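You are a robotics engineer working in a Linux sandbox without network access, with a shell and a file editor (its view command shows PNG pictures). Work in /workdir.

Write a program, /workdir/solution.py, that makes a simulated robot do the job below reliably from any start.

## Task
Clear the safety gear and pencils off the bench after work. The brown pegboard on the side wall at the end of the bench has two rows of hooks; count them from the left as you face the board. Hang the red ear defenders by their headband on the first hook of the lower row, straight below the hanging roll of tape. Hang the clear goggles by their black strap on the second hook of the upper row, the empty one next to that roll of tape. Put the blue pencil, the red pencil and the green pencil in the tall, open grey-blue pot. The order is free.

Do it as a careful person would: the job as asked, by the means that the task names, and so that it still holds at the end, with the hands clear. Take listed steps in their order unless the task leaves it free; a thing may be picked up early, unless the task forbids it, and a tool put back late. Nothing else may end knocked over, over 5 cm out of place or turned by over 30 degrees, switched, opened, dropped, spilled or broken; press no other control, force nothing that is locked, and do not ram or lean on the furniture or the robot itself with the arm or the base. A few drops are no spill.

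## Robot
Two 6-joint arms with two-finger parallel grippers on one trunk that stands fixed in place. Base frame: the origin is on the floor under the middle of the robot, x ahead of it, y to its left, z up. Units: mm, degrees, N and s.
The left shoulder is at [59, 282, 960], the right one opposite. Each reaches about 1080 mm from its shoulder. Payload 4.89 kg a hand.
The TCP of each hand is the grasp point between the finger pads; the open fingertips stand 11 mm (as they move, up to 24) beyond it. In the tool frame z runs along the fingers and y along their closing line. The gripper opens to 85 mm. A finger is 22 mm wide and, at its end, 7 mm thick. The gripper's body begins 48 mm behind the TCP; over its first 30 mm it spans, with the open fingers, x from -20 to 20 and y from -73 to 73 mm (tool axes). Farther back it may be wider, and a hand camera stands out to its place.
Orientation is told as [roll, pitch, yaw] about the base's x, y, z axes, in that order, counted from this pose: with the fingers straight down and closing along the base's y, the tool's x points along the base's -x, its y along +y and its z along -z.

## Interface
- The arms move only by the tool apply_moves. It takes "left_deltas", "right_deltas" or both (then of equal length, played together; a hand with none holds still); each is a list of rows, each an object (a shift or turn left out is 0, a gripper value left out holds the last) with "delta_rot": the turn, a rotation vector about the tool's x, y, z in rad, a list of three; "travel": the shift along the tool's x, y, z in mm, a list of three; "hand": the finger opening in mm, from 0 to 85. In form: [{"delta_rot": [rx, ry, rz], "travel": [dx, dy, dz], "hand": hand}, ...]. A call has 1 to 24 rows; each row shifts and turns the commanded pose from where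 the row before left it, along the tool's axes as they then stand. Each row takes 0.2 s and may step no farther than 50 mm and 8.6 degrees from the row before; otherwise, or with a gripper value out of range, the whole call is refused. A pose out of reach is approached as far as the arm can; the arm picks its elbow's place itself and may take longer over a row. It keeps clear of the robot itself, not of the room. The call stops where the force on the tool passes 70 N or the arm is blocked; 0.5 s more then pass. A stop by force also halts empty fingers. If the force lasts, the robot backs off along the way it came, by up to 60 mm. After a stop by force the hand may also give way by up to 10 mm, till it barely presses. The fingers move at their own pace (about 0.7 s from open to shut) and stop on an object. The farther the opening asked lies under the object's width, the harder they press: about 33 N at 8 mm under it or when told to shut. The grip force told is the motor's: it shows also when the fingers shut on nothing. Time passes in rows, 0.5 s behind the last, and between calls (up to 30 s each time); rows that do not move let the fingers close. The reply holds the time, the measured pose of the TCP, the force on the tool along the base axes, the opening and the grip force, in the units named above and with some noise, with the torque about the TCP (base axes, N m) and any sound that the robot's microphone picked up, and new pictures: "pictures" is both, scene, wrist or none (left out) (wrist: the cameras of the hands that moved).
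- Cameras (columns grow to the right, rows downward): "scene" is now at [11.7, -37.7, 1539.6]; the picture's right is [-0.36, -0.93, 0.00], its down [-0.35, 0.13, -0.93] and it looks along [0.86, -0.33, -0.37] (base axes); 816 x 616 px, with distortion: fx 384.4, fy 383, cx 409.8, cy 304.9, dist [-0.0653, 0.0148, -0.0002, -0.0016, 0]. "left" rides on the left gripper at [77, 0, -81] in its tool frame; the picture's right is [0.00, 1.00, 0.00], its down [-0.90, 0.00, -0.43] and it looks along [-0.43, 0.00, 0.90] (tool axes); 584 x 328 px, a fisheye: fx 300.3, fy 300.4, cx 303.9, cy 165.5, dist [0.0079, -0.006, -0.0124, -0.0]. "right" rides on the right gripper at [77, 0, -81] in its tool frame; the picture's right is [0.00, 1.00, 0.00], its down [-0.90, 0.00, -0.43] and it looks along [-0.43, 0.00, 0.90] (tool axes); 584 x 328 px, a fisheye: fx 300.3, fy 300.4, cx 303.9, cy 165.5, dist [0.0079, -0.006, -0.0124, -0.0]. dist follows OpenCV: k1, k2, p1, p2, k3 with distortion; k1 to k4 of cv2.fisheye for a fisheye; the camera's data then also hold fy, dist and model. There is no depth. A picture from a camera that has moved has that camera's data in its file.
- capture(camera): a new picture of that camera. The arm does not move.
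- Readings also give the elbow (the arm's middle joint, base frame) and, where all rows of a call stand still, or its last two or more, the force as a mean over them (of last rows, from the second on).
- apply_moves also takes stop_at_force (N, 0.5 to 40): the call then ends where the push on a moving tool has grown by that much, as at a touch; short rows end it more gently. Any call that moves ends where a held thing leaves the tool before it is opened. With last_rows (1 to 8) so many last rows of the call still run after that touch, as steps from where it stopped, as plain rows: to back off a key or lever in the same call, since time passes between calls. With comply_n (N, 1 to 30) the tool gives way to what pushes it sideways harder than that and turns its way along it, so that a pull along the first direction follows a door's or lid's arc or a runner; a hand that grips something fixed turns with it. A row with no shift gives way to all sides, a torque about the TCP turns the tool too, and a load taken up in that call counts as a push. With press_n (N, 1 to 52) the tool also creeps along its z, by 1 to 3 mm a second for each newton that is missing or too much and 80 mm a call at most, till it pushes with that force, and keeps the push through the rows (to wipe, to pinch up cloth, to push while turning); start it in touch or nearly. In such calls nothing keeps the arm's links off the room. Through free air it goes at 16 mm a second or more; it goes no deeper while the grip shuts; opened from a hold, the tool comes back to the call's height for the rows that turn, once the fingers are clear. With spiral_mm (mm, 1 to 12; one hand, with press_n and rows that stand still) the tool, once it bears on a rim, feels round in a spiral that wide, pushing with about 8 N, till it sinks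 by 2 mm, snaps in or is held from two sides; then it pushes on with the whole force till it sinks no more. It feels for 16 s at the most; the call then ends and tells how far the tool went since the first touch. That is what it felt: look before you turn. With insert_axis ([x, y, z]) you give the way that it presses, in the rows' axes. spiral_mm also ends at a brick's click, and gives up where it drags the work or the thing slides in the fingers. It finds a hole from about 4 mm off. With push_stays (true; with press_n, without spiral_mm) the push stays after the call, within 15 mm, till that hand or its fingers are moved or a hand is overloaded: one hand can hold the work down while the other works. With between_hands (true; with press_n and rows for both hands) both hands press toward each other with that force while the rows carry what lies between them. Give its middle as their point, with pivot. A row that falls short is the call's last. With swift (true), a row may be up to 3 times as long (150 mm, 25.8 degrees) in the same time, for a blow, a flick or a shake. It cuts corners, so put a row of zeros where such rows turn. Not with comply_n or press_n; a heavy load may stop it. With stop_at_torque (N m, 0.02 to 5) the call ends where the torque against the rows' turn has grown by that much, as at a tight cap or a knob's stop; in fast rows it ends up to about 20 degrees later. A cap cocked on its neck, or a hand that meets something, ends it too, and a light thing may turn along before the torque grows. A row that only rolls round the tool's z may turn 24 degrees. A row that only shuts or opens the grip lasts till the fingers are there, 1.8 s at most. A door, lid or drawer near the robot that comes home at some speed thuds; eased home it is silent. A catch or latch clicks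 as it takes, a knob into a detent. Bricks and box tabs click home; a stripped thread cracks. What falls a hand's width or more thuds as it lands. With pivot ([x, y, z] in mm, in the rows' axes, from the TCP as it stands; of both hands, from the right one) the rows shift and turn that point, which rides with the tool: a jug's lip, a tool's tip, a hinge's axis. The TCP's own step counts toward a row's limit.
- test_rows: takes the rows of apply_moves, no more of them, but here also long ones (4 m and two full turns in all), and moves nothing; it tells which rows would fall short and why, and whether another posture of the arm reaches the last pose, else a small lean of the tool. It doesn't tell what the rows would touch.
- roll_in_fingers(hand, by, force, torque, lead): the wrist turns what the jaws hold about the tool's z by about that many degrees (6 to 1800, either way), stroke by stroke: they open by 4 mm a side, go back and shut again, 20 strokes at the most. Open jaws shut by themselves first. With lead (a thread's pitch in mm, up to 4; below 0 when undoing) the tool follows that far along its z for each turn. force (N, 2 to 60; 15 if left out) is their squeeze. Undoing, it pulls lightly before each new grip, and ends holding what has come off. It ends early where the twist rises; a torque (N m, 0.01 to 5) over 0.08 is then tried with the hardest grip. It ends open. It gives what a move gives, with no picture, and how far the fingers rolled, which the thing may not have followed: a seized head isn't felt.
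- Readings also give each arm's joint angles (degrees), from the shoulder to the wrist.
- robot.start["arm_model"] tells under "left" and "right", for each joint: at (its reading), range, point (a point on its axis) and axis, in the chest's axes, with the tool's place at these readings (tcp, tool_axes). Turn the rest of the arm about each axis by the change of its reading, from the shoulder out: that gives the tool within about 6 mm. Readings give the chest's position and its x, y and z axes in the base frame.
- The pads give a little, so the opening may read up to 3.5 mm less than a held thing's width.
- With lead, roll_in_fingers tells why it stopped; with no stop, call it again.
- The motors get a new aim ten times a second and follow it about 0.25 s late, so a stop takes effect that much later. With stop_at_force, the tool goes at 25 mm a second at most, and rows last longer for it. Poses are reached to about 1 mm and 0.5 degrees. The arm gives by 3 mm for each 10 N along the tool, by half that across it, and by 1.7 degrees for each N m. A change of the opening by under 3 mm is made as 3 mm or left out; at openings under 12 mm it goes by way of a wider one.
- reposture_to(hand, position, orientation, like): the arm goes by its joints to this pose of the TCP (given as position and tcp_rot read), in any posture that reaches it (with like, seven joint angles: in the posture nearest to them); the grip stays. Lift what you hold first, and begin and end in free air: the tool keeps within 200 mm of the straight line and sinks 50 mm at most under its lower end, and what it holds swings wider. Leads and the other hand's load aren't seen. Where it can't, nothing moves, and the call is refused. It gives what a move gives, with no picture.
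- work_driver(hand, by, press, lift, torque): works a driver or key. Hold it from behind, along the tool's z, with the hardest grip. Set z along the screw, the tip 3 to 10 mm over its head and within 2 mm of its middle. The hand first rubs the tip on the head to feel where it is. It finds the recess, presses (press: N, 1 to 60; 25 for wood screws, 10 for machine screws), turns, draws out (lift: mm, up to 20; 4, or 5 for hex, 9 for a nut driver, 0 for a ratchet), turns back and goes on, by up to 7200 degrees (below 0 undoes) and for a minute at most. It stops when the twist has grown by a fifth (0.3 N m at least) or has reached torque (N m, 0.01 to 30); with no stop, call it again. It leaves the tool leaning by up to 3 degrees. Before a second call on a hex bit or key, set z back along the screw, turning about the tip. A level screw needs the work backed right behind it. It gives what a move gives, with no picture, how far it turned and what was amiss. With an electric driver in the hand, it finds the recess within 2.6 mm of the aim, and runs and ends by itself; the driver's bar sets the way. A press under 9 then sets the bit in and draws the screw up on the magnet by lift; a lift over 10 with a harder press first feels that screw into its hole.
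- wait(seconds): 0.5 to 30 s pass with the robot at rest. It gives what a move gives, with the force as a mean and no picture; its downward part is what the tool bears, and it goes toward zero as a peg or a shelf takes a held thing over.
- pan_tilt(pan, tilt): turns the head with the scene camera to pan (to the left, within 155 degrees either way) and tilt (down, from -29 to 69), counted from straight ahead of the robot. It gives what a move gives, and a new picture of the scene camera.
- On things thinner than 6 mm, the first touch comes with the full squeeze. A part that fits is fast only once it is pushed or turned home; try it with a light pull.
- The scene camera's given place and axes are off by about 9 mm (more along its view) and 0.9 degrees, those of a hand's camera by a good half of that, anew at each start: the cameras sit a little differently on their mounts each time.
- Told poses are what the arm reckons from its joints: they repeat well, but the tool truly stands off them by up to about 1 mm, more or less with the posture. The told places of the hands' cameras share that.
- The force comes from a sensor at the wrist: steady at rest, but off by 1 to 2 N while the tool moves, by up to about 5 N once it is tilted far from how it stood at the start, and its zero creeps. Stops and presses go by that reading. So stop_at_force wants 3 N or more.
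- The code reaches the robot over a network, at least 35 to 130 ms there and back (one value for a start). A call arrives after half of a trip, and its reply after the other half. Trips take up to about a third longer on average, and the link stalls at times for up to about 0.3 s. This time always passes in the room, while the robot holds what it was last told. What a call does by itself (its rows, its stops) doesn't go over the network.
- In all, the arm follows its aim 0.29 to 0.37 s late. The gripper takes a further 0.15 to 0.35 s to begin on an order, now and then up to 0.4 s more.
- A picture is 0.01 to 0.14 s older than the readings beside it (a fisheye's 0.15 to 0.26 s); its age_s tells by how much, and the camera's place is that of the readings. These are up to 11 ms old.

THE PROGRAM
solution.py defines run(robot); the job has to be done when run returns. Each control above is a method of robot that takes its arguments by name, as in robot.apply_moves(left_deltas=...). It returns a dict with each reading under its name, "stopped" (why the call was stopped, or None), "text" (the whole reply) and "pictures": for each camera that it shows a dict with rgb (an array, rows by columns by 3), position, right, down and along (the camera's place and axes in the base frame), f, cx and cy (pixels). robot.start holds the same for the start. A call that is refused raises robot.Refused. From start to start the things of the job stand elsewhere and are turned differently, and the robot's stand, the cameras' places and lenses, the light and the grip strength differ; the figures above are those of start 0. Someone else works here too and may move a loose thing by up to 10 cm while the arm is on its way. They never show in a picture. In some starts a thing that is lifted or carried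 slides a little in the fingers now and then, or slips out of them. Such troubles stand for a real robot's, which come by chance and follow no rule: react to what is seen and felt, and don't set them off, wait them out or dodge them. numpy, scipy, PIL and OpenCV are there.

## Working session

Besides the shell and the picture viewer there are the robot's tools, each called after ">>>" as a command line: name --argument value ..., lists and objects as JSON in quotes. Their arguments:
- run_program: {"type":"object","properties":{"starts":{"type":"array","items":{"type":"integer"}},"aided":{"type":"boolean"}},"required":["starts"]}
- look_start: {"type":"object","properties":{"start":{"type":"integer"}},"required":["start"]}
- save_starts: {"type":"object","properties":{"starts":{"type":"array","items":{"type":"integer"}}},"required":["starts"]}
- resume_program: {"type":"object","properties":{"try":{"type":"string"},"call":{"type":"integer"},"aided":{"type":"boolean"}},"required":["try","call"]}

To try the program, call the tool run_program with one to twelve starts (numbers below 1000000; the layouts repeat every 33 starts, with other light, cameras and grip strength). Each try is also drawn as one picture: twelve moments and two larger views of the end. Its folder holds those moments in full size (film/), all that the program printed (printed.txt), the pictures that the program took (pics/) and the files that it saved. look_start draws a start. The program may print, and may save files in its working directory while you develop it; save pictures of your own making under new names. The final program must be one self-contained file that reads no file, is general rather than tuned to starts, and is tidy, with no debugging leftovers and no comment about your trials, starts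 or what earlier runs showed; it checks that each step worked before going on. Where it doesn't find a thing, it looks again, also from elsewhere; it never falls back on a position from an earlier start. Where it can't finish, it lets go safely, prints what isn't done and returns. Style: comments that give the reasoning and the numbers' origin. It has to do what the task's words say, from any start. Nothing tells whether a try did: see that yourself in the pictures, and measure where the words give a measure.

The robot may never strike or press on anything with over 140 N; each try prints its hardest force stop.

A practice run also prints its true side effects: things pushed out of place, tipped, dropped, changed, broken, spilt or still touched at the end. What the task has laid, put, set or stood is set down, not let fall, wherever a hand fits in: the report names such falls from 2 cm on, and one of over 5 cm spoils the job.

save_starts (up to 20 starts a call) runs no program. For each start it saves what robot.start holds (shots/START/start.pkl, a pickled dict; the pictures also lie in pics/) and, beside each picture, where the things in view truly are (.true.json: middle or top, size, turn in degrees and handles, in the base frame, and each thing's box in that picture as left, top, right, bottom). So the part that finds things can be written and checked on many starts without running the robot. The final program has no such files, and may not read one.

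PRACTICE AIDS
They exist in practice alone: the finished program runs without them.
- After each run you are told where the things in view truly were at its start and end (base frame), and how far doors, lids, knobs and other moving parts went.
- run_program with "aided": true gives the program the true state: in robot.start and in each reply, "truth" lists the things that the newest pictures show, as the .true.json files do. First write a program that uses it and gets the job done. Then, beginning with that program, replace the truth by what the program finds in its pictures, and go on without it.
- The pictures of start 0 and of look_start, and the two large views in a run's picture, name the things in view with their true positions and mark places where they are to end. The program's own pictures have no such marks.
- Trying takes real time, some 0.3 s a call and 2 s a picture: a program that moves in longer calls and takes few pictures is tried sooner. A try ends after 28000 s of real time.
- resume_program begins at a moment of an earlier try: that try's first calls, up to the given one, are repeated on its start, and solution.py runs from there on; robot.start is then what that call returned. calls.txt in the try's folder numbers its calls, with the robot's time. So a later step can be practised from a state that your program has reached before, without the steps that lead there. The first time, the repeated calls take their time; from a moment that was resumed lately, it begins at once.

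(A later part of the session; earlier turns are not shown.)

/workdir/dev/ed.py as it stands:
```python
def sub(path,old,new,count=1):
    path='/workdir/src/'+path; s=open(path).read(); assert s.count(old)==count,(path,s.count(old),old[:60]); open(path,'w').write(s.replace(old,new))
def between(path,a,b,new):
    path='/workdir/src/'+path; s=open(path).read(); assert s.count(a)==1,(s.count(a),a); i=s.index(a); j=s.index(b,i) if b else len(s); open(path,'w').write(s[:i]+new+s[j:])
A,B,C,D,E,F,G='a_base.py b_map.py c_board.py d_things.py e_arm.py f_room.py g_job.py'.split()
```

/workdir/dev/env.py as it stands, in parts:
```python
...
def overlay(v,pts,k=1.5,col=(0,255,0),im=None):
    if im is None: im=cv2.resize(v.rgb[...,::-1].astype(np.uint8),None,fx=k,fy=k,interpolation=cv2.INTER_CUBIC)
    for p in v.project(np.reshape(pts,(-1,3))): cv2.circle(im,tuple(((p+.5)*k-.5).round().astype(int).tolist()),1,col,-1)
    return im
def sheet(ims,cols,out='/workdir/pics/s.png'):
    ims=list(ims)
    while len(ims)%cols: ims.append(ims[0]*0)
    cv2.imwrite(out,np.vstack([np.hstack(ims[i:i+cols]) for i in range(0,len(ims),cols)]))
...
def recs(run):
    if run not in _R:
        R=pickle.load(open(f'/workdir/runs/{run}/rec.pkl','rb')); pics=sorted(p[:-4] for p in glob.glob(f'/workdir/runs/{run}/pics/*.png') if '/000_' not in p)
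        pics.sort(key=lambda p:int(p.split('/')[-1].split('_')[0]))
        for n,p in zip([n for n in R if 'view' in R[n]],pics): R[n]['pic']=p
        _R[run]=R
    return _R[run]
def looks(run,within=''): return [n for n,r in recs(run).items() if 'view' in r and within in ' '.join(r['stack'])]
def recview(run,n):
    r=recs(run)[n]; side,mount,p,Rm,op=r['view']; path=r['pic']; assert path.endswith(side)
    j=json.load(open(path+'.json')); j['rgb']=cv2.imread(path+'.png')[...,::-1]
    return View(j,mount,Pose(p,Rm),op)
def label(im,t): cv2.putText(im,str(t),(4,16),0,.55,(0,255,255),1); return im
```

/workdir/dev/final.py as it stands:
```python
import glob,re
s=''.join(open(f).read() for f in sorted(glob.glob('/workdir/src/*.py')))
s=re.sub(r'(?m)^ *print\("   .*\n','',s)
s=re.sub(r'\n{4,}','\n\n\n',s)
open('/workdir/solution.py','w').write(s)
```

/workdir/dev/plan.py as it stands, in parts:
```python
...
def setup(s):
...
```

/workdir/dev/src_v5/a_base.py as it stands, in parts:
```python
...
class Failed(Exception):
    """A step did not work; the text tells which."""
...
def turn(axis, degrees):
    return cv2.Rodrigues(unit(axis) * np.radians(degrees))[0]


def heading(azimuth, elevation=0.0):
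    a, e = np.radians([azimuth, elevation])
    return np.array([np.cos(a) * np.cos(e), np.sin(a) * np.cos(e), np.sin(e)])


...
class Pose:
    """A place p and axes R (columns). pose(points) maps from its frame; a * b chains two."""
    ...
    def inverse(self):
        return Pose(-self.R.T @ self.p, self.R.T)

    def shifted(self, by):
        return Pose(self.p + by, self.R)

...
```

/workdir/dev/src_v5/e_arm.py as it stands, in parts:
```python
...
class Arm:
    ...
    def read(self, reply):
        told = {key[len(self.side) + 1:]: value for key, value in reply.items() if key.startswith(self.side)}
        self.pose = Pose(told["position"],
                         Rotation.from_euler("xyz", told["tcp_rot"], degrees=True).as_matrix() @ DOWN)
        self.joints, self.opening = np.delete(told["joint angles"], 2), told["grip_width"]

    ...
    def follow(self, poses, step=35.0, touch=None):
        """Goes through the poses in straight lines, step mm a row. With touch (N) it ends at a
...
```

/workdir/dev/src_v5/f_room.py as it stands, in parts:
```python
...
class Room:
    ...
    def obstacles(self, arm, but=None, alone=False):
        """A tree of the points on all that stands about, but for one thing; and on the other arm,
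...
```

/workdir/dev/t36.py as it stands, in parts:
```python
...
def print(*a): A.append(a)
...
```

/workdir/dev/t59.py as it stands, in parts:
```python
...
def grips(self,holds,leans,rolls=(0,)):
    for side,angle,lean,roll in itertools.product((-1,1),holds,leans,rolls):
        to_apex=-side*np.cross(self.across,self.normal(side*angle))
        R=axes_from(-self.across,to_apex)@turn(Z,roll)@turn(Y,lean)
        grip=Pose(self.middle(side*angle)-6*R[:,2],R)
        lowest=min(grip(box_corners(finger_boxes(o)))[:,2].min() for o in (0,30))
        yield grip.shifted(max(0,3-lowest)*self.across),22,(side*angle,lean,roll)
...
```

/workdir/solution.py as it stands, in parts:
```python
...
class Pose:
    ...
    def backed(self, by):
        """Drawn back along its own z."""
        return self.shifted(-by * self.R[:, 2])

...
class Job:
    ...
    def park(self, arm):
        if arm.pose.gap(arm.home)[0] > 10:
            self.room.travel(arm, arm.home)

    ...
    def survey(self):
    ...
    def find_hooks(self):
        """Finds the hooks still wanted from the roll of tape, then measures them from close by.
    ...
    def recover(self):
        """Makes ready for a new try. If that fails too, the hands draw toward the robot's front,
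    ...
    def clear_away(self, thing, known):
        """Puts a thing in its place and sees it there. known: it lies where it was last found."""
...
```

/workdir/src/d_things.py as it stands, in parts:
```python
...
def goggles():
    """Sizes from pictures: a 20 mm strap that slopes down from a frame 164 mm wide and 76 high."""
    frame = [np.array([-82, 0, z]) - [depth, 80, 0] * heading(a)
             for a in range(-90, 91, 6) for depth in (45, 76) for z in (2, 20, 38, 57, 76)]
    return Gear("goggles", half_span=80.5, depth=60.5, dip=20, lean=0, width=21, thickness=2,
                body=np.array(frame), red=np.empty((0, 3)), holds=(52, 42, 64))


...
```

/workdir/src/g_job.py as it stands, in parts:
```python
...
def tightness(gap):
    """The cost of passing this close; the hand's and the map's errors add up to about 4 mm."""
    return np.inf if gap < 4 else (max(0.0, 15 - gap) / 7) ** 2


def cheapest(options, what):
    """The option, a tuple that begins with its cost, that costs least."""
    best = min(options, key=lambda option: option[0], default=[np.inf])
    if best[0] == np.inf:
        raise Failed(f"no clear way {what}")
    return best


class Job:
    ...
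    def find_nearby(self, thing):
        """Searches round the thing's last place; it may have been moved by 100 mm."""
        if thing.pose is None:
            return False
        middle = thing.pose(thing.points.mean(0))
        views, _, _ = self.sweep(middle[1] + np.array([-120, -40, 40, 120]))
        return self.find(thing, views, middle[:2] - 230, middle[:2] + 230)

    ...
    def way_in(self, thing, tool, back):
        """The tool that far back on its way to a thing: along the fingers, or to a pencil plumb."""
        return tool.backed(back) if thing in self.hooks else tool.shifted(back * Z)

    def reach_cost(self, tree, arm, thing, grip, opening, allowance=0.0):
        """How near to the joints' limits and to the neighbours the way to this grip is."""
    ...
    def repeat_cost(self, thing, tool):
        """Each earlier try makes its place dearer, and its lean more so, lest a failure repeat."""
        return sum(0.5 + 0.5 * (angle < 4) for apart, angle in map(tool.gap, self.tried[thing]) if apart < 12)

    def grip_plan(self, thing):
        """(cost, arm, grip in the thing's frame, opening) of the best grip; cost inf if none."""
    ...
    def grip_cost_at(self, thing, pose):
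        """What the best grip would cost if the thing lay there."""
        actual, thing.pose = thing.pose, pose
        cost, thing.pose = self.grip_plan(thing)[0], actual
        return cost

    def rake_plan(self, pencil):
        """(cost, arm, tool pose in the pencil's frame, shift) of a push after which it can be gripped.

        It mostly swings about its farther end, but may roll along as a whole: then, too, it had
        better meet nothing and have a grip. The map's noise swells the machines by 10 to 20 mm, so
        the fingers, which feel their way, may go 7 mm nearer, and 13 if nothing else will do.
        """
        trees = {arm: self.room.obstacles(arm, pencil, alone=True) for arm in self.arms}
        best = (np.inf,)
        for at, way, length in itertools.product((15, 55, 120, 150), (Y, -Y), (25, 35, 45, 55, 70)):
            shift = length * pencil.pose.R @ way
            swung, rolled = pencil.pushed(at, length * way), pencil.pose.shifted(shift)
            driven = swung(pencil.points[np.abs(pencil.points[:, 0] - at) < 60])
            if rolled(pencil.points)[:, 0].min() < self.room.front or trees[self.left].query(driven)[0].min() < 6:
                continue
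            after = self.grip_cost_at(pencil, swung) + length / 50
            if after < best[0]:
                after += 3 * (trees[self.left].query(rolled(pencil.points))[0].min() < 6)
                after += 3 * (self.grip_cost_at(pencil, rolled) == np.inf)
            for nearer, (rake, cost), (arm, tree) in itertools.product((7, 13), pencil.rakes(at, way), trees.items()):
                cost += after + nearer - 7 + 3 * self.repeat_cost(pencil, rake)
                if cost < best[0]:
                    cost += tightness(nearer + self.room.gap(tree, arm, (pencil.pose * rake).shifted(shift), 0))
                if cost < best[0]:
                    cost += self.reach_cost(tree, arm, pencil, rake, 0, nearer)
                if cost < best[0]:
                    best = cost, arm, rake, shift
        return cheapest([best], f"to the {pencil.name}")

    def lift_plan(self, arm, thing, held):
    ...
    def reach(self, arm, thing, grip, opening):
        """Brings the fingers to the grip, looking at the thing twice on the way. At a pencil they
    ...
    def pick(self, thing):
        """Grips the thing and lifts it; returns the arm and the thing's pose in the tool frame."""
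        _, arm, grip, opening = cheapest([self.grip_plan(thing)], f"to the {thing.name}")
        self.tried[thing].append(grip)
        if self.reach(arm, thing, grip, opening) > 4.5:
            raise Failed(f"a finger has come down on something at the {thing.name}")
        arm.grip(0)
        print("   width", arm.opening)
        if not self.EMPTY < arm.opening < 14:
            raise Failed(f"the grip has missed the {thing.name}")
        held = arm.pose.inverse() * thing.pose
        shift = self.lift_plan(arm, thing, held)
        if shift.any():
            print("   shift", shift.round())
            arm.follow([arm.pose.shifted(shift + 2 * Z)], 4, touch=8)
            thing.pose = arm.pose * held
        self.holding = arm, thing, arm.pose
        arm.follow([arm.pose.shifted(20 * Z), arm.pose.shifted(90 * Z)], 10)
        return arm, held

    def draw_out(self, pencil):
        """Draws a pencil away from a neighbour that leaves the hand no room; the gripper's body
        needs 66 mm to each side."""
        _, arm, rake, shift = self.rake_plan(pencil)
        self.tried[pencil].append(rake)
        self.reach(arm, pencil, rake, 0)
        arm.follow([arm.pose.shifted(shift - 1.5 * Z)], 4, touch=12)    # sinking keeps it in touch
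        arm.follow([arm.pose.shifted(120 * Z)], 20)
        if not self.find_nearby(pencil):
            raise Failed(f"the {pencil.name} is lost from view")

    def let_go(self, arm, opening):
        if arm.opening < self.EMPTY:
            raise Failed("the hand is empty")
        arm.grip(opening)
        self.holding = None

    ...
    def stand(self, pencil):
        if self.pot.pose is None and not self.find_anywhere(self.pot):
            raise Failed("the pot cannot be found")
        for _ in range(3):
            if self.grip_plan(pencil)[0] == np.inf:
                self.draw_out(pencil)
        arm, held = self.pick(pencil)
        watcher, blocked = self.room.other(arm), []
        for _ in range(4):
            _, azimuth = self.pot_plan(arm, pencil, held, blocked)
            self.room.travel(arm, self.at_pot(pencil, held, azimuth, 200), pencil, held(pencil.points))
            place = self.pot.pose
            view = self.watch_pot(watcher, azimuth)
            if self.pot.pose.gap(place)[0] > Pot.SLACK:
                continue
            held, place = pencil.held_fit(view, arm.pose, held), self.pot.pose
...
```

```bash
cd /workdir; cp -r src dev/src_v6; python - <<'EOF'
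exec(open('/workdir/dev/ed.py').read())
sub(G,'''        """(cost, arm, tool pose in the pencil's frame, shift) of a push after which it can be gripped.
''','''        """(cost, arm, tool pose in own frame, opening, shift) of a push after which it can be gripped.
''')
sub(G,'''                    best = cost, arm, rake, shift
        return cheapest([best], f"to the {pencil.name}")
''','''                    best = cost, arm, rake, 0, shift - 1.5 * Z    # sinking keeps it in touch
        return cheapest([best], f"to the {pencil.name}")

    def tug_plan(self, gear):
        """The same for a pull on the loop. Half a turn of the hand takes the camera away from what
        stands at the apex; hanging needs it on that side."""
        arm, half_turn = self.right, Pose(0 * Z, turn(Z, 180))
        tree, options = self.room.obstacles(arm, gear, alone=True), []
        for grip, opening, cost in gear.grips():
            grip = grip * half_turn
            cost += self.repeat_cost(gear, grip) + self.reach_cost(tree, arm, gear, grip, opening)
            options.append((cost, grip, opening))
        _, grip, opening = cheapest(options, f"to the {gear.name}")
        tool, load, options = gear.pose * grip, grip.inverse()(gear.points), []
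        for length, azimuth in itertools.product((40, 70, 100), range(0, 360, 30)):
            shift = length * heading(azimuth)
            gap = min(self.room.gap(tree, arm, tool.shifted(share * shift), opening, load) for share in (0.3, 0.6, 1))
            if gap >= 4 and tool.shifted(shift)(load)[:, 0].min() > self.room.front:
                cost = tightness(gap) + self.grip_cost_at(gear, gear.pose.shifted(shift)) + length / 50
                options.append((cost, arm, grip, opening, shift))
        return cheapest(options, f"to the {gear.name}")
''')
between(G,'''    def draw_out(self, pencil):''','''    def let_go''','''    def draw_out(self, thing):
        """Draws a thing away from a neighbour that leaves the hand no room; the gripper's body
        needs 66 mm to each side, its camera 100."""
        _, arm, tool, opening, shift = (self.tug_plan if thing in self.hooks else self.rake_plan)(thing)
        self.tried[thing].append(tool)
        self.reach(arm, thing, tool, opening)
        if opening:
            arm.grip(0)
        arm.follow([arm.pose.shifted(shift)], 4, touch=12)
        if opening:
            arm.grip(opening)
        arm.follow([self.way_in(thing, arm.pose, 120)], 20)
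        if not self.find_nearby(thing):
            raise Failed(f"no sight of the {thing.name} after the push")

''')
sub(G,'''        for _ in range(3):
            if self.grip_plan(pencil)[0] == np.inf:
                self.draw_out(pencil)
        arm, held = self.pick(pencil)
''','''        arm, held = self.pick(pencil)
''')
sub(G,'''        _, arm, grip, opening = cheapest([self.grip_plan(thing)], f"to the {thing.name}")
''','''        plan = self.grip_plan(thing)
        for _ in range(3):
            if plan[0] == np.inf:
                self.draw_out(thing)
                plan = self.grip_plan(thing)
        _, arm, grip, opening = cheapest([plan], f"to the {thing.name}")
''')
EOF
cat > dev/t60.py <<'EOF'
__name__='x'
exec(open('/workdir/dev/plan.py').read())
cases=[(47,44,51),(57,57,64),(47,41,61),(47,50,58),(57,70,69),(42,-17,78),(57,71,32),(42,-8,76),(47,40,67),(57,70,44)]
for s,dx,dy in cases:
    J=setup(s); g=J.todo[1]; J.room.front=shift(s)[0]+80
    g.pose=g.pose.shifted([dx,dy,0]); t=time.time()
    try: c,a,G,o,sh=J.tug_plan(g); print(s,round(c,1),G.p.round(),o,sh.round(),f'{time.time()-t:.0f}s',flush=True)
    except Failed as e: print(s,e,f'{time.time()-t:.0f}s')
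EOF
python dev/t60.py
```

```text
47 2.4 [-23.  64.  29.] 30 [-35. -61.   0.] 4s
57 1.8 [-33.  73.  29.] 30 [-35. -20.   0.] 4s
47 2.7 [-16.  56.  29.] 30 [-35. -61.   0.] 3s
47 2.5 [-33.  73.  29.] 30 [-61. -35.   0.] 3s
57 no clear way to the goggles 1s
42 2.0 [-33.  73.  29.] 30 [-35. -61.   0.] 3s
57 1.7 [-33.  73.  29.] 30 [-40.   0.   0.] 5s
42 2.0 [-33.  73.  29.] 30 [-35. -61.   0.] 4s
47 3.3 [-16.  56.  29.] 30 [-50. -87.   0.] 4s
57 1.7 [-33.  73.  29.] 30 [-40.   0.   0.] 5s
```

```bash
cd /workdir; cat > dev/tugtest.py <<'EOF'

def _work(self):
    self.survey(); self.find_hooks()
    g=list(self.hooks)[1]; arm=self.right
    _,_,grip,opening,_=self.tug_plan(g)
    best=None
    for r in (50,65,80,95,110):
        for a in range(0,360,15):
            sh=r*heading(a); pose=g.pose.shifted(sh); tree=self.room.obstacles(arm,g,alone=True)
            if tree.query(pose(g.points))[0].min()<10 or pose(g.points)[:,0].min()<self.room.front: continue
            if self.grip_cost_at(g,pose)<np.inf: continue
            keep=g.pose; g.pose=pose
            try: best=self.tug_plan(g),sh
            except Failed: pass
            g.pose=keep
            if best: break
        if best: break
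    print('setup',best and best[1].round())
    if best:
        (_,_,grip,opening,_),sh=best
        self.reach(arm,g,grip,opening); arm.grip(0); arm.follow([arm.pose.shifted(sh)],4,touch=12); arm.grip(opening); arm.follow([arm.pose.backed(120)],20)
        print('found',self.find_nearby(g),self.grip_plan(g)[0])
    else:
        self.draw_out(g); print('tugged goggles')
    print('goggles',self.clear_away(g,True))
    e=list(self.hooks)[0]; self.todo.remove(g)
    try: self.draw_out(e); print('tugged ear',e.pose.p.round())
    except Failed as f: print('ear',f); self.recover()
    for a in self.arms: self.park(a)
Job.work=_work
EOF
cat src/*.py dev/tugtest.py dev/wrap.py > solution.py
```

```text
(no output)
```

>>> run_program --starts '[47,42,57]' --aided true

```text
start 47: the program ran to its end; ended at 522 s after 186 calls; force stops 0; side effects: none; picture: runs/025_start47/film.png
truly, at the start (base frame, mm): ear defenders middle [694.0, -386.0, 891.0], turned -179.0 degrees; safety goggles middle [728.0, -164.0, 887.0], turned 5.0 degrees; top second tool board hook top [501.0, -778.0, 1656.0], turned -180.0 degrees; worn pencil middle [620.0, 50.0, 854.0], turned 90.0 degrees; blue brush pot middle [752.0, 37.0, 920.0], turned -103.0 degrees; worn pencil middle [670.0, 50.0, 854.0], turned 90.0 degrees; worn pencil middle [805.0, 203.0, 854.0], turned 73.0 degrees; porcelain mill jar middle [700.0, 404.0, 895.0], turned 90.0 degrees
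truly, at the end (base frame, mm): ear defenders middle [711.0, -353.0, 891.0], turned -179.0 degrees; safety goggles middle [502.0, -771.0, 1580.0], turned -173.0 degrees; top second tool board hook top [501.0, -778.0, 1656.0], turned -180.0 degrees; worn pencil middle [620.0, 50.0, 854.0], turned 90.0 degrees; blue brush pot middle [752.0, 37.0, 920.0], turned -103.0 degrees; worn pencil middle [670.0, 50.0, 854.0], turned 90.0 degrees; worn pencil middle [805.0, 203.0, 854.0], turned 73.0 degrees; g clamp middle [429.0, -812.0, 1377.0], turned -9.0 degrees; cross screwdriver middle [195.0, -781.0, 1360.0], turned -132.0 degrees
truly, parts that move: three roll mill gap dial turns from 0 (shut) to 60 (open) degrees: 0 at the start, 0 to 0 on the way, 0 at the end; front jar roller turns from 0 (shut) to 360 (open) degrees: 0 at the start, 0 to 0 on the way, 0 at the end; jar mill speed dial turns from 0 (shut) to 120 (open) degrees: 0 at the start, 0 to 0 on the way, 0 at the end; feed roller of the mill turns from 0 (shut) to 360 (open) degrees: 0 at the start, 0 to 0 on the way, 0 at the end; back jar roller turns from 0 (shut) to 360 (open) degrees: 0 at the start, 0 to 0 on the way, 0 at the end; three roll mill run switch turns from -7 (shut) to 7 (open) degrees: -7 at the start, -7 to -7 on the way, -7 at the end; roller guard turns from 0 (shut) to 95 (open) degrees: -0 at the start, -0 to -0 on the way, -0 at the end; middle roller of the mill turns from 0 (shut) to 360 (open) degrees: -0 at the start, -0 to -0 on the way, -0 at the end
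[65] setup [33. 56.  0.]
[86] found True inf
[120] goggles: no clear way to the hook
[165] goggles True
[185] tugged ear [ 709. -444.  851.]
[186] Not done: ear defenders, blue pencil, red pencil, green pencil

start 42: the program ran to its end; ended at 198 s after 69 calls; force stops 0; side effects: goggles is still touched; picture: runs/025_start42/film.png
truly, at the start (base frame, mm): ear defenders middle [700.0, -420.0, 891.0], turned 90.0 degrees; bottom left tool board hook top [678.0, -828.0, 1453.0], turned -180.0 degrees; safety goggles middle [756.0, -250.0, 887.0], turned -8.0 degrees; top second tool board hook top [501.0, -828.0, 1656.0], turned -180.0 degrees; worn pencil middle [611.0, 63.0, 854.0], turned -89.0 degrees; blue brush pot middle [757.0, -37.0, 920.0], turned -32.0 degrees; worn pencil middle [646.0, 220.0, 854.0], turned -31.0 degrees; worn pencil middle [774.0, 149.0, 854.0], turned -111.0 degrees; porcelain mill jar middle [700.0, 354.0, 895.0], turned 90.0 degrees
truly, at the end (base frame, mm): ear defenders middle [700.0, -420.0, 891.0], turned 90.0 degrees; bottom left tool board hook top [678.0, -828.0, 1453.0], turned -180.0 degrees; safety goggles middle [736.0, -174.0, 887.0], turned -9.0 degrees; top second tool board hook top [501.0, -828.0, 1656.0], turned -180.0 degrees; worn pencil middle [611.0, 63.0, 854.0], turned -89.0 degrees; blue brush pot middle [757.0, -37.0, 920.0], turned -32.0 degrees; worn pencil middle [646.0, 220.0, 854.0], turned -31.0 degrees; worn pencil middle [774.0, 149.0, 854.0], turned -111.0 degrees; jar mill speed dial middle [866.0, -48.0, 935.0], turned to 0.0 degrees (shut 0.0, open 120.0); front jar roller middle [932.0, -217.0, 915.0], turned to 0.0 degrees (shut 0.0, open 360.0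); pigment sample drawer middle [777.0, -89.0, 730.0], slid to 0.0 (shut 0.0, open 335.0); jar mill middle [968.0, -180.0, 915.0], turned -90.0 degrees; three roll mill gap dial middle [806.0, -488.0, 925.0], turned to 0.0 degrees (shut 0.0, open 60.0); back jar roller middle [1004.0, -217.0, 915.0], turned to 0.0 degrees (shut 0.0, open 360.0); sieve shaker start button middle [840.0, 120.0, 905.0], slid to -0.0 (shut 0.0, open 4.0); catch dish middle [668.0, -620.0, 860.0], turned 90.0 degrees
truly, parts that move: jar mill speed dial turns from 0 (shut) to 120 (open) degrees: 0 at the start, 0 to 0 on the way, 0 at the end; three roll mill gap dial turns from 0 (shut) to 60 (open) degrees: 0 at the start, 0 to 0 on the way, 0 at the end; front jar roller turns from 0 (shut) to 360 (open) degrees: 0 at the start, 0 to 0 on the way, 0 at the end; back jar roller turns from 0 (shut) to 360 (open) degrees: 0 at the start, 0 to 0 on the way, 0 at the end; feed roller of the mill turns from 0 (shut) to 360 (open) degrees: 0 at the start, 0 to 0 on the way, 0 at the end; roller guard turns from 0 (shut) to 95 (open) degrees: -0 at the start, -0 to -0 on the way, -0 at the end; three roll mill run switch turns from -7 (shut) to 7 (open) degrees: -7 at the start, -7 to -7 on the way, -7 at the end; middle roller of the mill turns from 0 (shut) to 360 (open) degrees: -0 at the start, -0 to -0 on the way, -0 at the end
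[64] setup [ 0. 65.  0.]
[69] Stopped: something is in the way to the goggles
[69] Not done: ear defenders, goggles, blue pencil, red pencil, green pencil

start 57: the program ran to its end; ended at 200 s after 71 calls; force stops 0; side effects: none; picture: runs/025_start57/film.png
truly, at the start (base frame, mm): ear defenders middle [700.0, -370.0, 891.0], turned 90.0 degrees; safety goggles middle [691.0, -177.0, 887.0], turned -34.0 degrees; top second tool board hook top [501.0, -778.0, 1656.0], turned -180.0 degrees; worn pencil middle [649.0, 54.0, 854.0], turned -108.0 degrees; blue brush pot middle [759.0, 52.0, 920.0], turned 91.0 degrees; worn pencil middle [615.0, 232.0, 854.0], turned 57.0 degrees; worn pencil middle [761.0, 237.0, 854.0], turned -35.0 degrees; porcelain mill jar middle [700.0, 404.0, 895.0], turned 90.0 degrees
truly, at the end (base frame, mm): ear defenders middle [700.0, -370.0, 891.0], turned 90.0 degrees; bottom left tool board hook top [678.0, -778.0, 1453.0], turned -180.0 degrees; safety goggles middle [775.0, -176.0, 887.0], turned -33.0 degrees; top second tool board hook top [501.0, -778.0, 1656.0], turned -180.0 degrees; worn pencil middle [649.0, 54.0, 854.0], turned -108.0 degrees; blue brush pot middle [759.0, 52.0, 920.0], turned 91.0 degrees; worn pencil middle [615.0, 232.0, 854.0], turned 57.0 degrees; worn pencil middle [761.0, 237.0, 854.0], turned -35.0 degrees; jar mill speed dial middle [866.0, 2.0, 935.0], turned to 0.0 degrees (shut 0.0, open 120.0); pigment sample drawer middle [777.0, -39.0, 730.0], slid to 0.0 (shut 0.0, open 335.0); front jar roller middle [932.0, -167.0, 915.0], turned to 0.0 degrees (shut 0.0, open 360.0); jar mill middle [968.0, -130.0, 915.0], turned -90.0 degrees; sieve shaker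 start button middle [840.0, 170.0, 905.0], slid to -0.0 (shut 0.0, open 4.0); back jar roller middle [1004.0, -167.0, 915.0], turned to 0.0 degrees (shut 0.0, open 360.0); three roll mill gap dial middle [806.0, -438.0, 925.0], turned to 0.0 degrees (shut 0.0, open 60.0)
truly, parts that move: three roll mill gap dial turns from 0 (shut) to 60 (open) degrees: 0 at the start, 0 to 0 on the way, 0 at the end; front jar roller turns from 0 (shut) to 360 (open) degrees: 0 at the start, 0 to 0 on the way, 0 at the end; jar mill speed dial turns from 0 (shut) to 120 (open) degrees: 0 at the start, 0 to 0 on the way, 0 at the end; feed roller of the mill turns from 0 (shut) to 360 (open) degrees: 0 at the start, 0 to 0 on the way, 0 at the end; back jar roller turns from 0 (shut) to 360 (open) degrees: 0 at the start, 0 to 0 on the way, 0 at the end; three roll mill run switch turns from -7 (shut) to 7 (open) degrees: -7 at the start, -7 to -7 on the way, -7 at the end; roller guard turns from 0 (shut) to 95 (open) degrees: -0 at the start, -0 to -0 on the way, -0 at the end; middle roller of the mill turns from 0 (shut) to 360 (open) degrees: -0 at the start, -0 to -0 on the way, -0 at the end
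[65] setup [69. 40.  0.]
[71] Stopped: not where it was last seen
[71] Not done: ear defenders, goggles, blue pencil, red pencil, green pencil
```

```bash
cd /workdir; sed -n '/setup/,$p' runs/025_start47/log.txt; python - <<'EOF'
exec(open('/workdir/dev/env.py').read())
run='025_start47'; R=recs(run); ims=[]
for n in looks(run):
    if 65<n<150 and 'fit' in R[n]:
        f=R[n]['fit']; v=recview(run,n); g=goggles()
        if f['fn']=='refit': pose=Pose(*f['after'])
        else: pose=None
        im=overlay(v,pose(g.sections) if pose else np.zeros((0,3))+[[0,0,0]],k=1)
        ims.append(label(im,f"{n} {f['fn']}"))
sheet([cv2.resize(i,None,fx=.8,fy=.8,interpolation=cv2.INTER_AREA) for i in ims[:12]],4)
EOF
```

```text
[65] setup [33. 56.  0.]
[69]    refit goggles 0.82 [4.7 1.6]
[71]    refit goggles 0.65 [1.7 0.9]
[73]    reach goggles right [ 0.1  0.1 -0.3] [-32.  72.  28.] 30
[86]    find goggles 0.49 0.71 True
[86] found True inf
[89]    refit goggles 0.67 [1.9 0.3]
[91]    refit goggles 0.48 [0.7 0. ]
[93]    reach goggles right [ 0.4 -0.4 -0.9] [-16.  56.  29.] 30
[106]    find goggles 0.52 0.76 True
[109]    refit goggles 0.8 [5.7 0. ]
[111]    refit goggles 0.75 [0.6 0. ]
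[113]    reach goggles right [-0.2 -0.1  0.9] [-23. -64.  29.] 30
[114]    width 5.7
[116]    held goggles 0.53 [8.8 6.6]
[120]    held goggles 0.46 [5.5 1.8]
[120] goggles: no clear way to the hook
[127]    stopped: stopped in row 5 (right hand): the force on the tool changed by as much as was asked
[138]    find goggles 0.5 0.81 True
[141]    refit goggles 0.78 [5.6 0.9]
[143]    refit goggles 0.75 [1.9 0.8]
[145]    reach goggles right [-0.8  0.5 -0. ] [-15. -55.  29.] 30
[146]    width 5.2
[148]    held goggles 0.5 [4.4 4.1]
[152]    held goggles 0.39 [17.1 14.1]
[154]    held goggles 0.39 [2.5 5. ]
[156]    held goggles 0.43 [1.8 2.3]
[158]    stopped: stopped in row 8 (right hand): the force on the tool changed by as much as was asked
[158]    borne True 2.3 [0. 0. 8.] [ 12.1   0.1 -31.9]
[165]    hangs goggles 0.86
[165] goggles True
[168]    refit ear defenders 0.38 [5.4 4.7]
[170]    refit ear defenders 0.42 [2.6 2.6]
[172]    reach ear defenders right [0.4 0.4 0.5] [-24. -46.  29.] 30
[185]    find ear defenders 0.96 0.49 True
[185] tugged ear [ 709. -444.  851.]
[186] Not done: ear defenders, blue pencil, red pencil, green pencil
```

```bash
cd /workdir; cat > dev/tugtest.py <<'EOF'

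def _work(self):
    self.survey(); self.find_hooks()
    g=list(self.hooks)[1]
    print('goggles',self.clear_away(g,True))
    for a in self.arms: self.park(a)
Job.work=_work
EOF
cat src/*.py dev/tugtest.py dev/wrap.py > solution.py
```

```text
(no output)
```

>>> run_program --starts '[42,57]' --aided true

```text
start 42: the program ran to its end; ended at 262 s after 94 calls; force stops 0; side effects: none; picture: runs/026_start42/film.png
truly, at the start (base frame, mm): ear defenders middle [700.0, -420.0, 891.0], turned 90.0 degrees; bottom left tool board hook top [678.0, -828.0, 1453.0], turned -180.0 degrees; safety goggles middle [756.0, -250.0, 887.0], turned -8.0 degrees; top second tool board hook top [501.0, -828.0, 1656.0], turned -180.0 degrees; worn pencil middle [611.0, 63.0, 854.0], turned -89.0 degrees; blue brush pot middle [757.0, -37.0, 920.0], turned -32.0 degrees; worn pencil middle [646.0, 220.0, 854.0], turned -31.0 degrees; worn pencil middle [774.0, 149.0, 854.0], turned -111.0 degrees; porcelain mill jar middle [700.0, 354.0, 895.0], turned 90.0 degrees
truly, at the end (base frame, mm): ear defenders middle [700.0, -420.0, 891.0], turned 90.0 degrees; safety goggles middle [500.0, -818.0, 1579.0], turned -175.0 degrees; top second tool board hook top [501.0, -828.0, 1656.0], turned -180.0 degrees; worn pencil middle [611.0, 63.0, 854.0], turned -89.0 degrees; blue brush pot middle [757.0, -37.0, 920.0], turned -32.0 degrees; worn pencil middle [646.0, 220.0, 854.0], turned -31.0 degrees; worn pencil middle [774.0, 149.0, 854.0], turned -111.0 degrees
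truly, parts that move: jar mill speed dial turns from 0 (shut) to 120 (open) degrees: 0 at the start, 0 to 0 on the way, 0 at the end; three roll mill gap dial turns from 0 (shut) to 60 (open) degrees: 0 at the start, 0 to 0 on the way, 0 at the end; front jar roller turns from 0 (shut) to 360 (open) degrees: 0 at the start, 0 to 0 on the way, 0 at the end; back jar roller turns from 0 (shut) to 360 (open) degrees: 0 at the start, 0 to 0 on the way, 0 at the end; feed roller of the mill turns from 0 (shut) to 360 (open) degrees: 0 at the start, 0 to 0 on the way, 0 at the end; roller guard turns from 0 (shut) to 95 (open) degrees: -0 at the start, -0 to -0 on the way, -0 at the end; three roll mill run switch turns from -7 (shut) to 7 (open) degrees: -7 at the start, -7 to -7 on the way, -7 at the end; middle roller of the mill turns from 0 (shut) to 360 (open) degrees: -0 at the start, -0 to -0 on the way, -0 at the end
[92] goggles True
[94] Not done: ear defenders, goggles, blue pencil, red pencil, green pencil

start 57: the program ran to its end; ended at 304 s after 114 calls; force stops 0; side effects: none; picture: runs/026_start57/film.png
truly, at the start (base frame, mm): ear defenders middle [700.0, -370.0, 891.0], turned 90.0 degrees; safety goggles middle [691.0, -177.0, 887.0], turned -34.0 degrees; top second tool board hook top [501.0, -778.0, 1656.0], turned -180.0 degrees; worn pencil middle [649.0, 54.0, 854.0], turned -108.0 degrees; blue brush pot middle [759.0, 52.0, 920.0], turned 91.0 degrees; worn pencil middle [615.0, 232.0, 854.0], turned 57.0 degrees; worn pencil middle [761.0, 237.0, 854.0], turned -35.0 degrees; porcelain mill jar middle [700.0, 404.0, 895.0], turned 90.0 degrees
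truly, at the end (base frame, mm): ear defenders middle [700.0, -370.0, 891.0], turned 90.0 degrees; safety goggles middle [500.0, -770.0, 1579.0], turned -175.0 degrees; top second tool board hook top [501.0, -778.0, 1656.0], turned -180.0 degrees; worn pencil middle [649.0, 54.0, 854.0], turned -108.0 degrees; blue brush pot middle [759.0, 52.0, 920.0], turned 91.0 degrees; worn pencil middle [615.0, 232.0, 854.0], turned 57.0 degrees; worn pencil middle [761.0, 237.0, 854.0], turned -35.0 degrees; g clamp middle [429.0, -812.0, 1377.0], turned -9.0 degrees; cross screwdriver middle [195.0, -781.0, 1360.0], turned -132.0 degrees
truly, parts that move: three roll mill gap dial turns from 0 (shut) to 60 (open) degrees: 0 at the start, 0 to 0 on the way, 0 at the end; front jar roller turns from 0 (shut) to 360 (open) degrees: 0 at the start, 0 to 0 on the way, 0 at the end; jar mill speed dial turns from 0 (shut) to 120 (open) degrees: 0 at the start, 0 to 0 on the way, 0 at the end; feed roller of the mill turns from 0 (shut) to 360 (open) degrees: 0 at the start, 0 to 0 on the way, 0 at the end; back jar roller turns from 0 (shut) to 360 (open) degrees: 0 at the start, 0 to 0 on the way, 0 at the end; three roll mill run switch turns from -7 (shut) to 7 (open) degrees: -7 at the start, -7 to -7 on the way, -7 at the end; roller guard turns from 0 (shut) to 95 (open) degrees: -0 at the start, -0 to -0 on the way, -0 at the end; middle roller of the mill turns from 0 (shut) to 360 (open) degrees: -0 at the start, -0 to -0 on the way, -0 at the end
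[71] goggles: not where it was last seen
[113] goggles True
[114] Not done: ear defenders, goggles, blue pencil, red pencil, green pencil
```

```bash
cd /workdir; for s in 42 57; do sed -n '/hook/,$p' runs/026_start$s/log.txt; done; python dev/final.py; awk 'length>120' solution.py
```

```text
[55]    hook 0.36 [ 681.7 -876.8 1448.5] 5 [ 679.6 -873.6 1448. ]
[64]    hook 0.42 [ 502.4 -878.2 1651.6] 4 [ 503.9 -877.1 1652.8]
[68]    refit goggles 0.69 [5.  2.1]
[70]    refit goggles 0.64 [3.4 2.2]
[72]    reach goggles right [-0.4  0.2 -0.7] [-15. -55.  29.] 30
[73]    width 4.8
[75]    held goggles 0.71 [1.3 1.3]
[79]    held goggles 0.65 [12.1  8. ]
[81]    held goggles 0.66 [0.9 2. ]
[83]    held goggles 0.63 [3.6 2. ]
[85]    stopped: stopped in row 10 (right hand): the force on the tool changed by as much as was asked
[85]    borne True -0.8 [0. 0. 0.] [  8.5  -2.4 -31.9]
[92]    hangs goggles 0.8
[92] goggles True
[94] Not done: ear defenders, goggles, blue pencil, red pencil, green pencil
[55]    hook 0.33 [ 677.2 -826.  1446.1] 5 [ 678.4 -830.5 1447.1]
[65]    hook 0.46 [ 500.5 -829.  1649.6] 4 [ 499.5 -829.1 1652.4]
[69]    refit goggles 0.7 [5.  0.7]
[71]    refit goggles 0.03 [3.2 1.5]
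[71] goggles: not where it was last seen
[84]    find goggles 0.48 0.72 True
[89]    refit goggles 0.74 [6.4 1.3]
[91]    refit goggles 0.71 [1.1 1. ]
[93]    reach goggles right [0.  0.1 0.1] [-14.  53.  29.] 30
[94]    width 4.8
[96]    held goggles 0.8 [5.  4.7]
[99]    held goggles 0.75 [2.6 1.6]
[101]    held goggles 0.71 [1.4 1.4]
[103]    held goggles 0.68 [0.3 0.9]
[105]    stopped: stopped in row 9 (right hand): the force on the tool changed by as much as was asked
[105]    borne True 1.7 [0. 0. 8.] [-11.1  -0.  -32.2]
[113]    hangs goggles 0.75
[113] goggles True
[114] Not done: ear defenders, goggles, blue pencil, red pencil, green pencil
```

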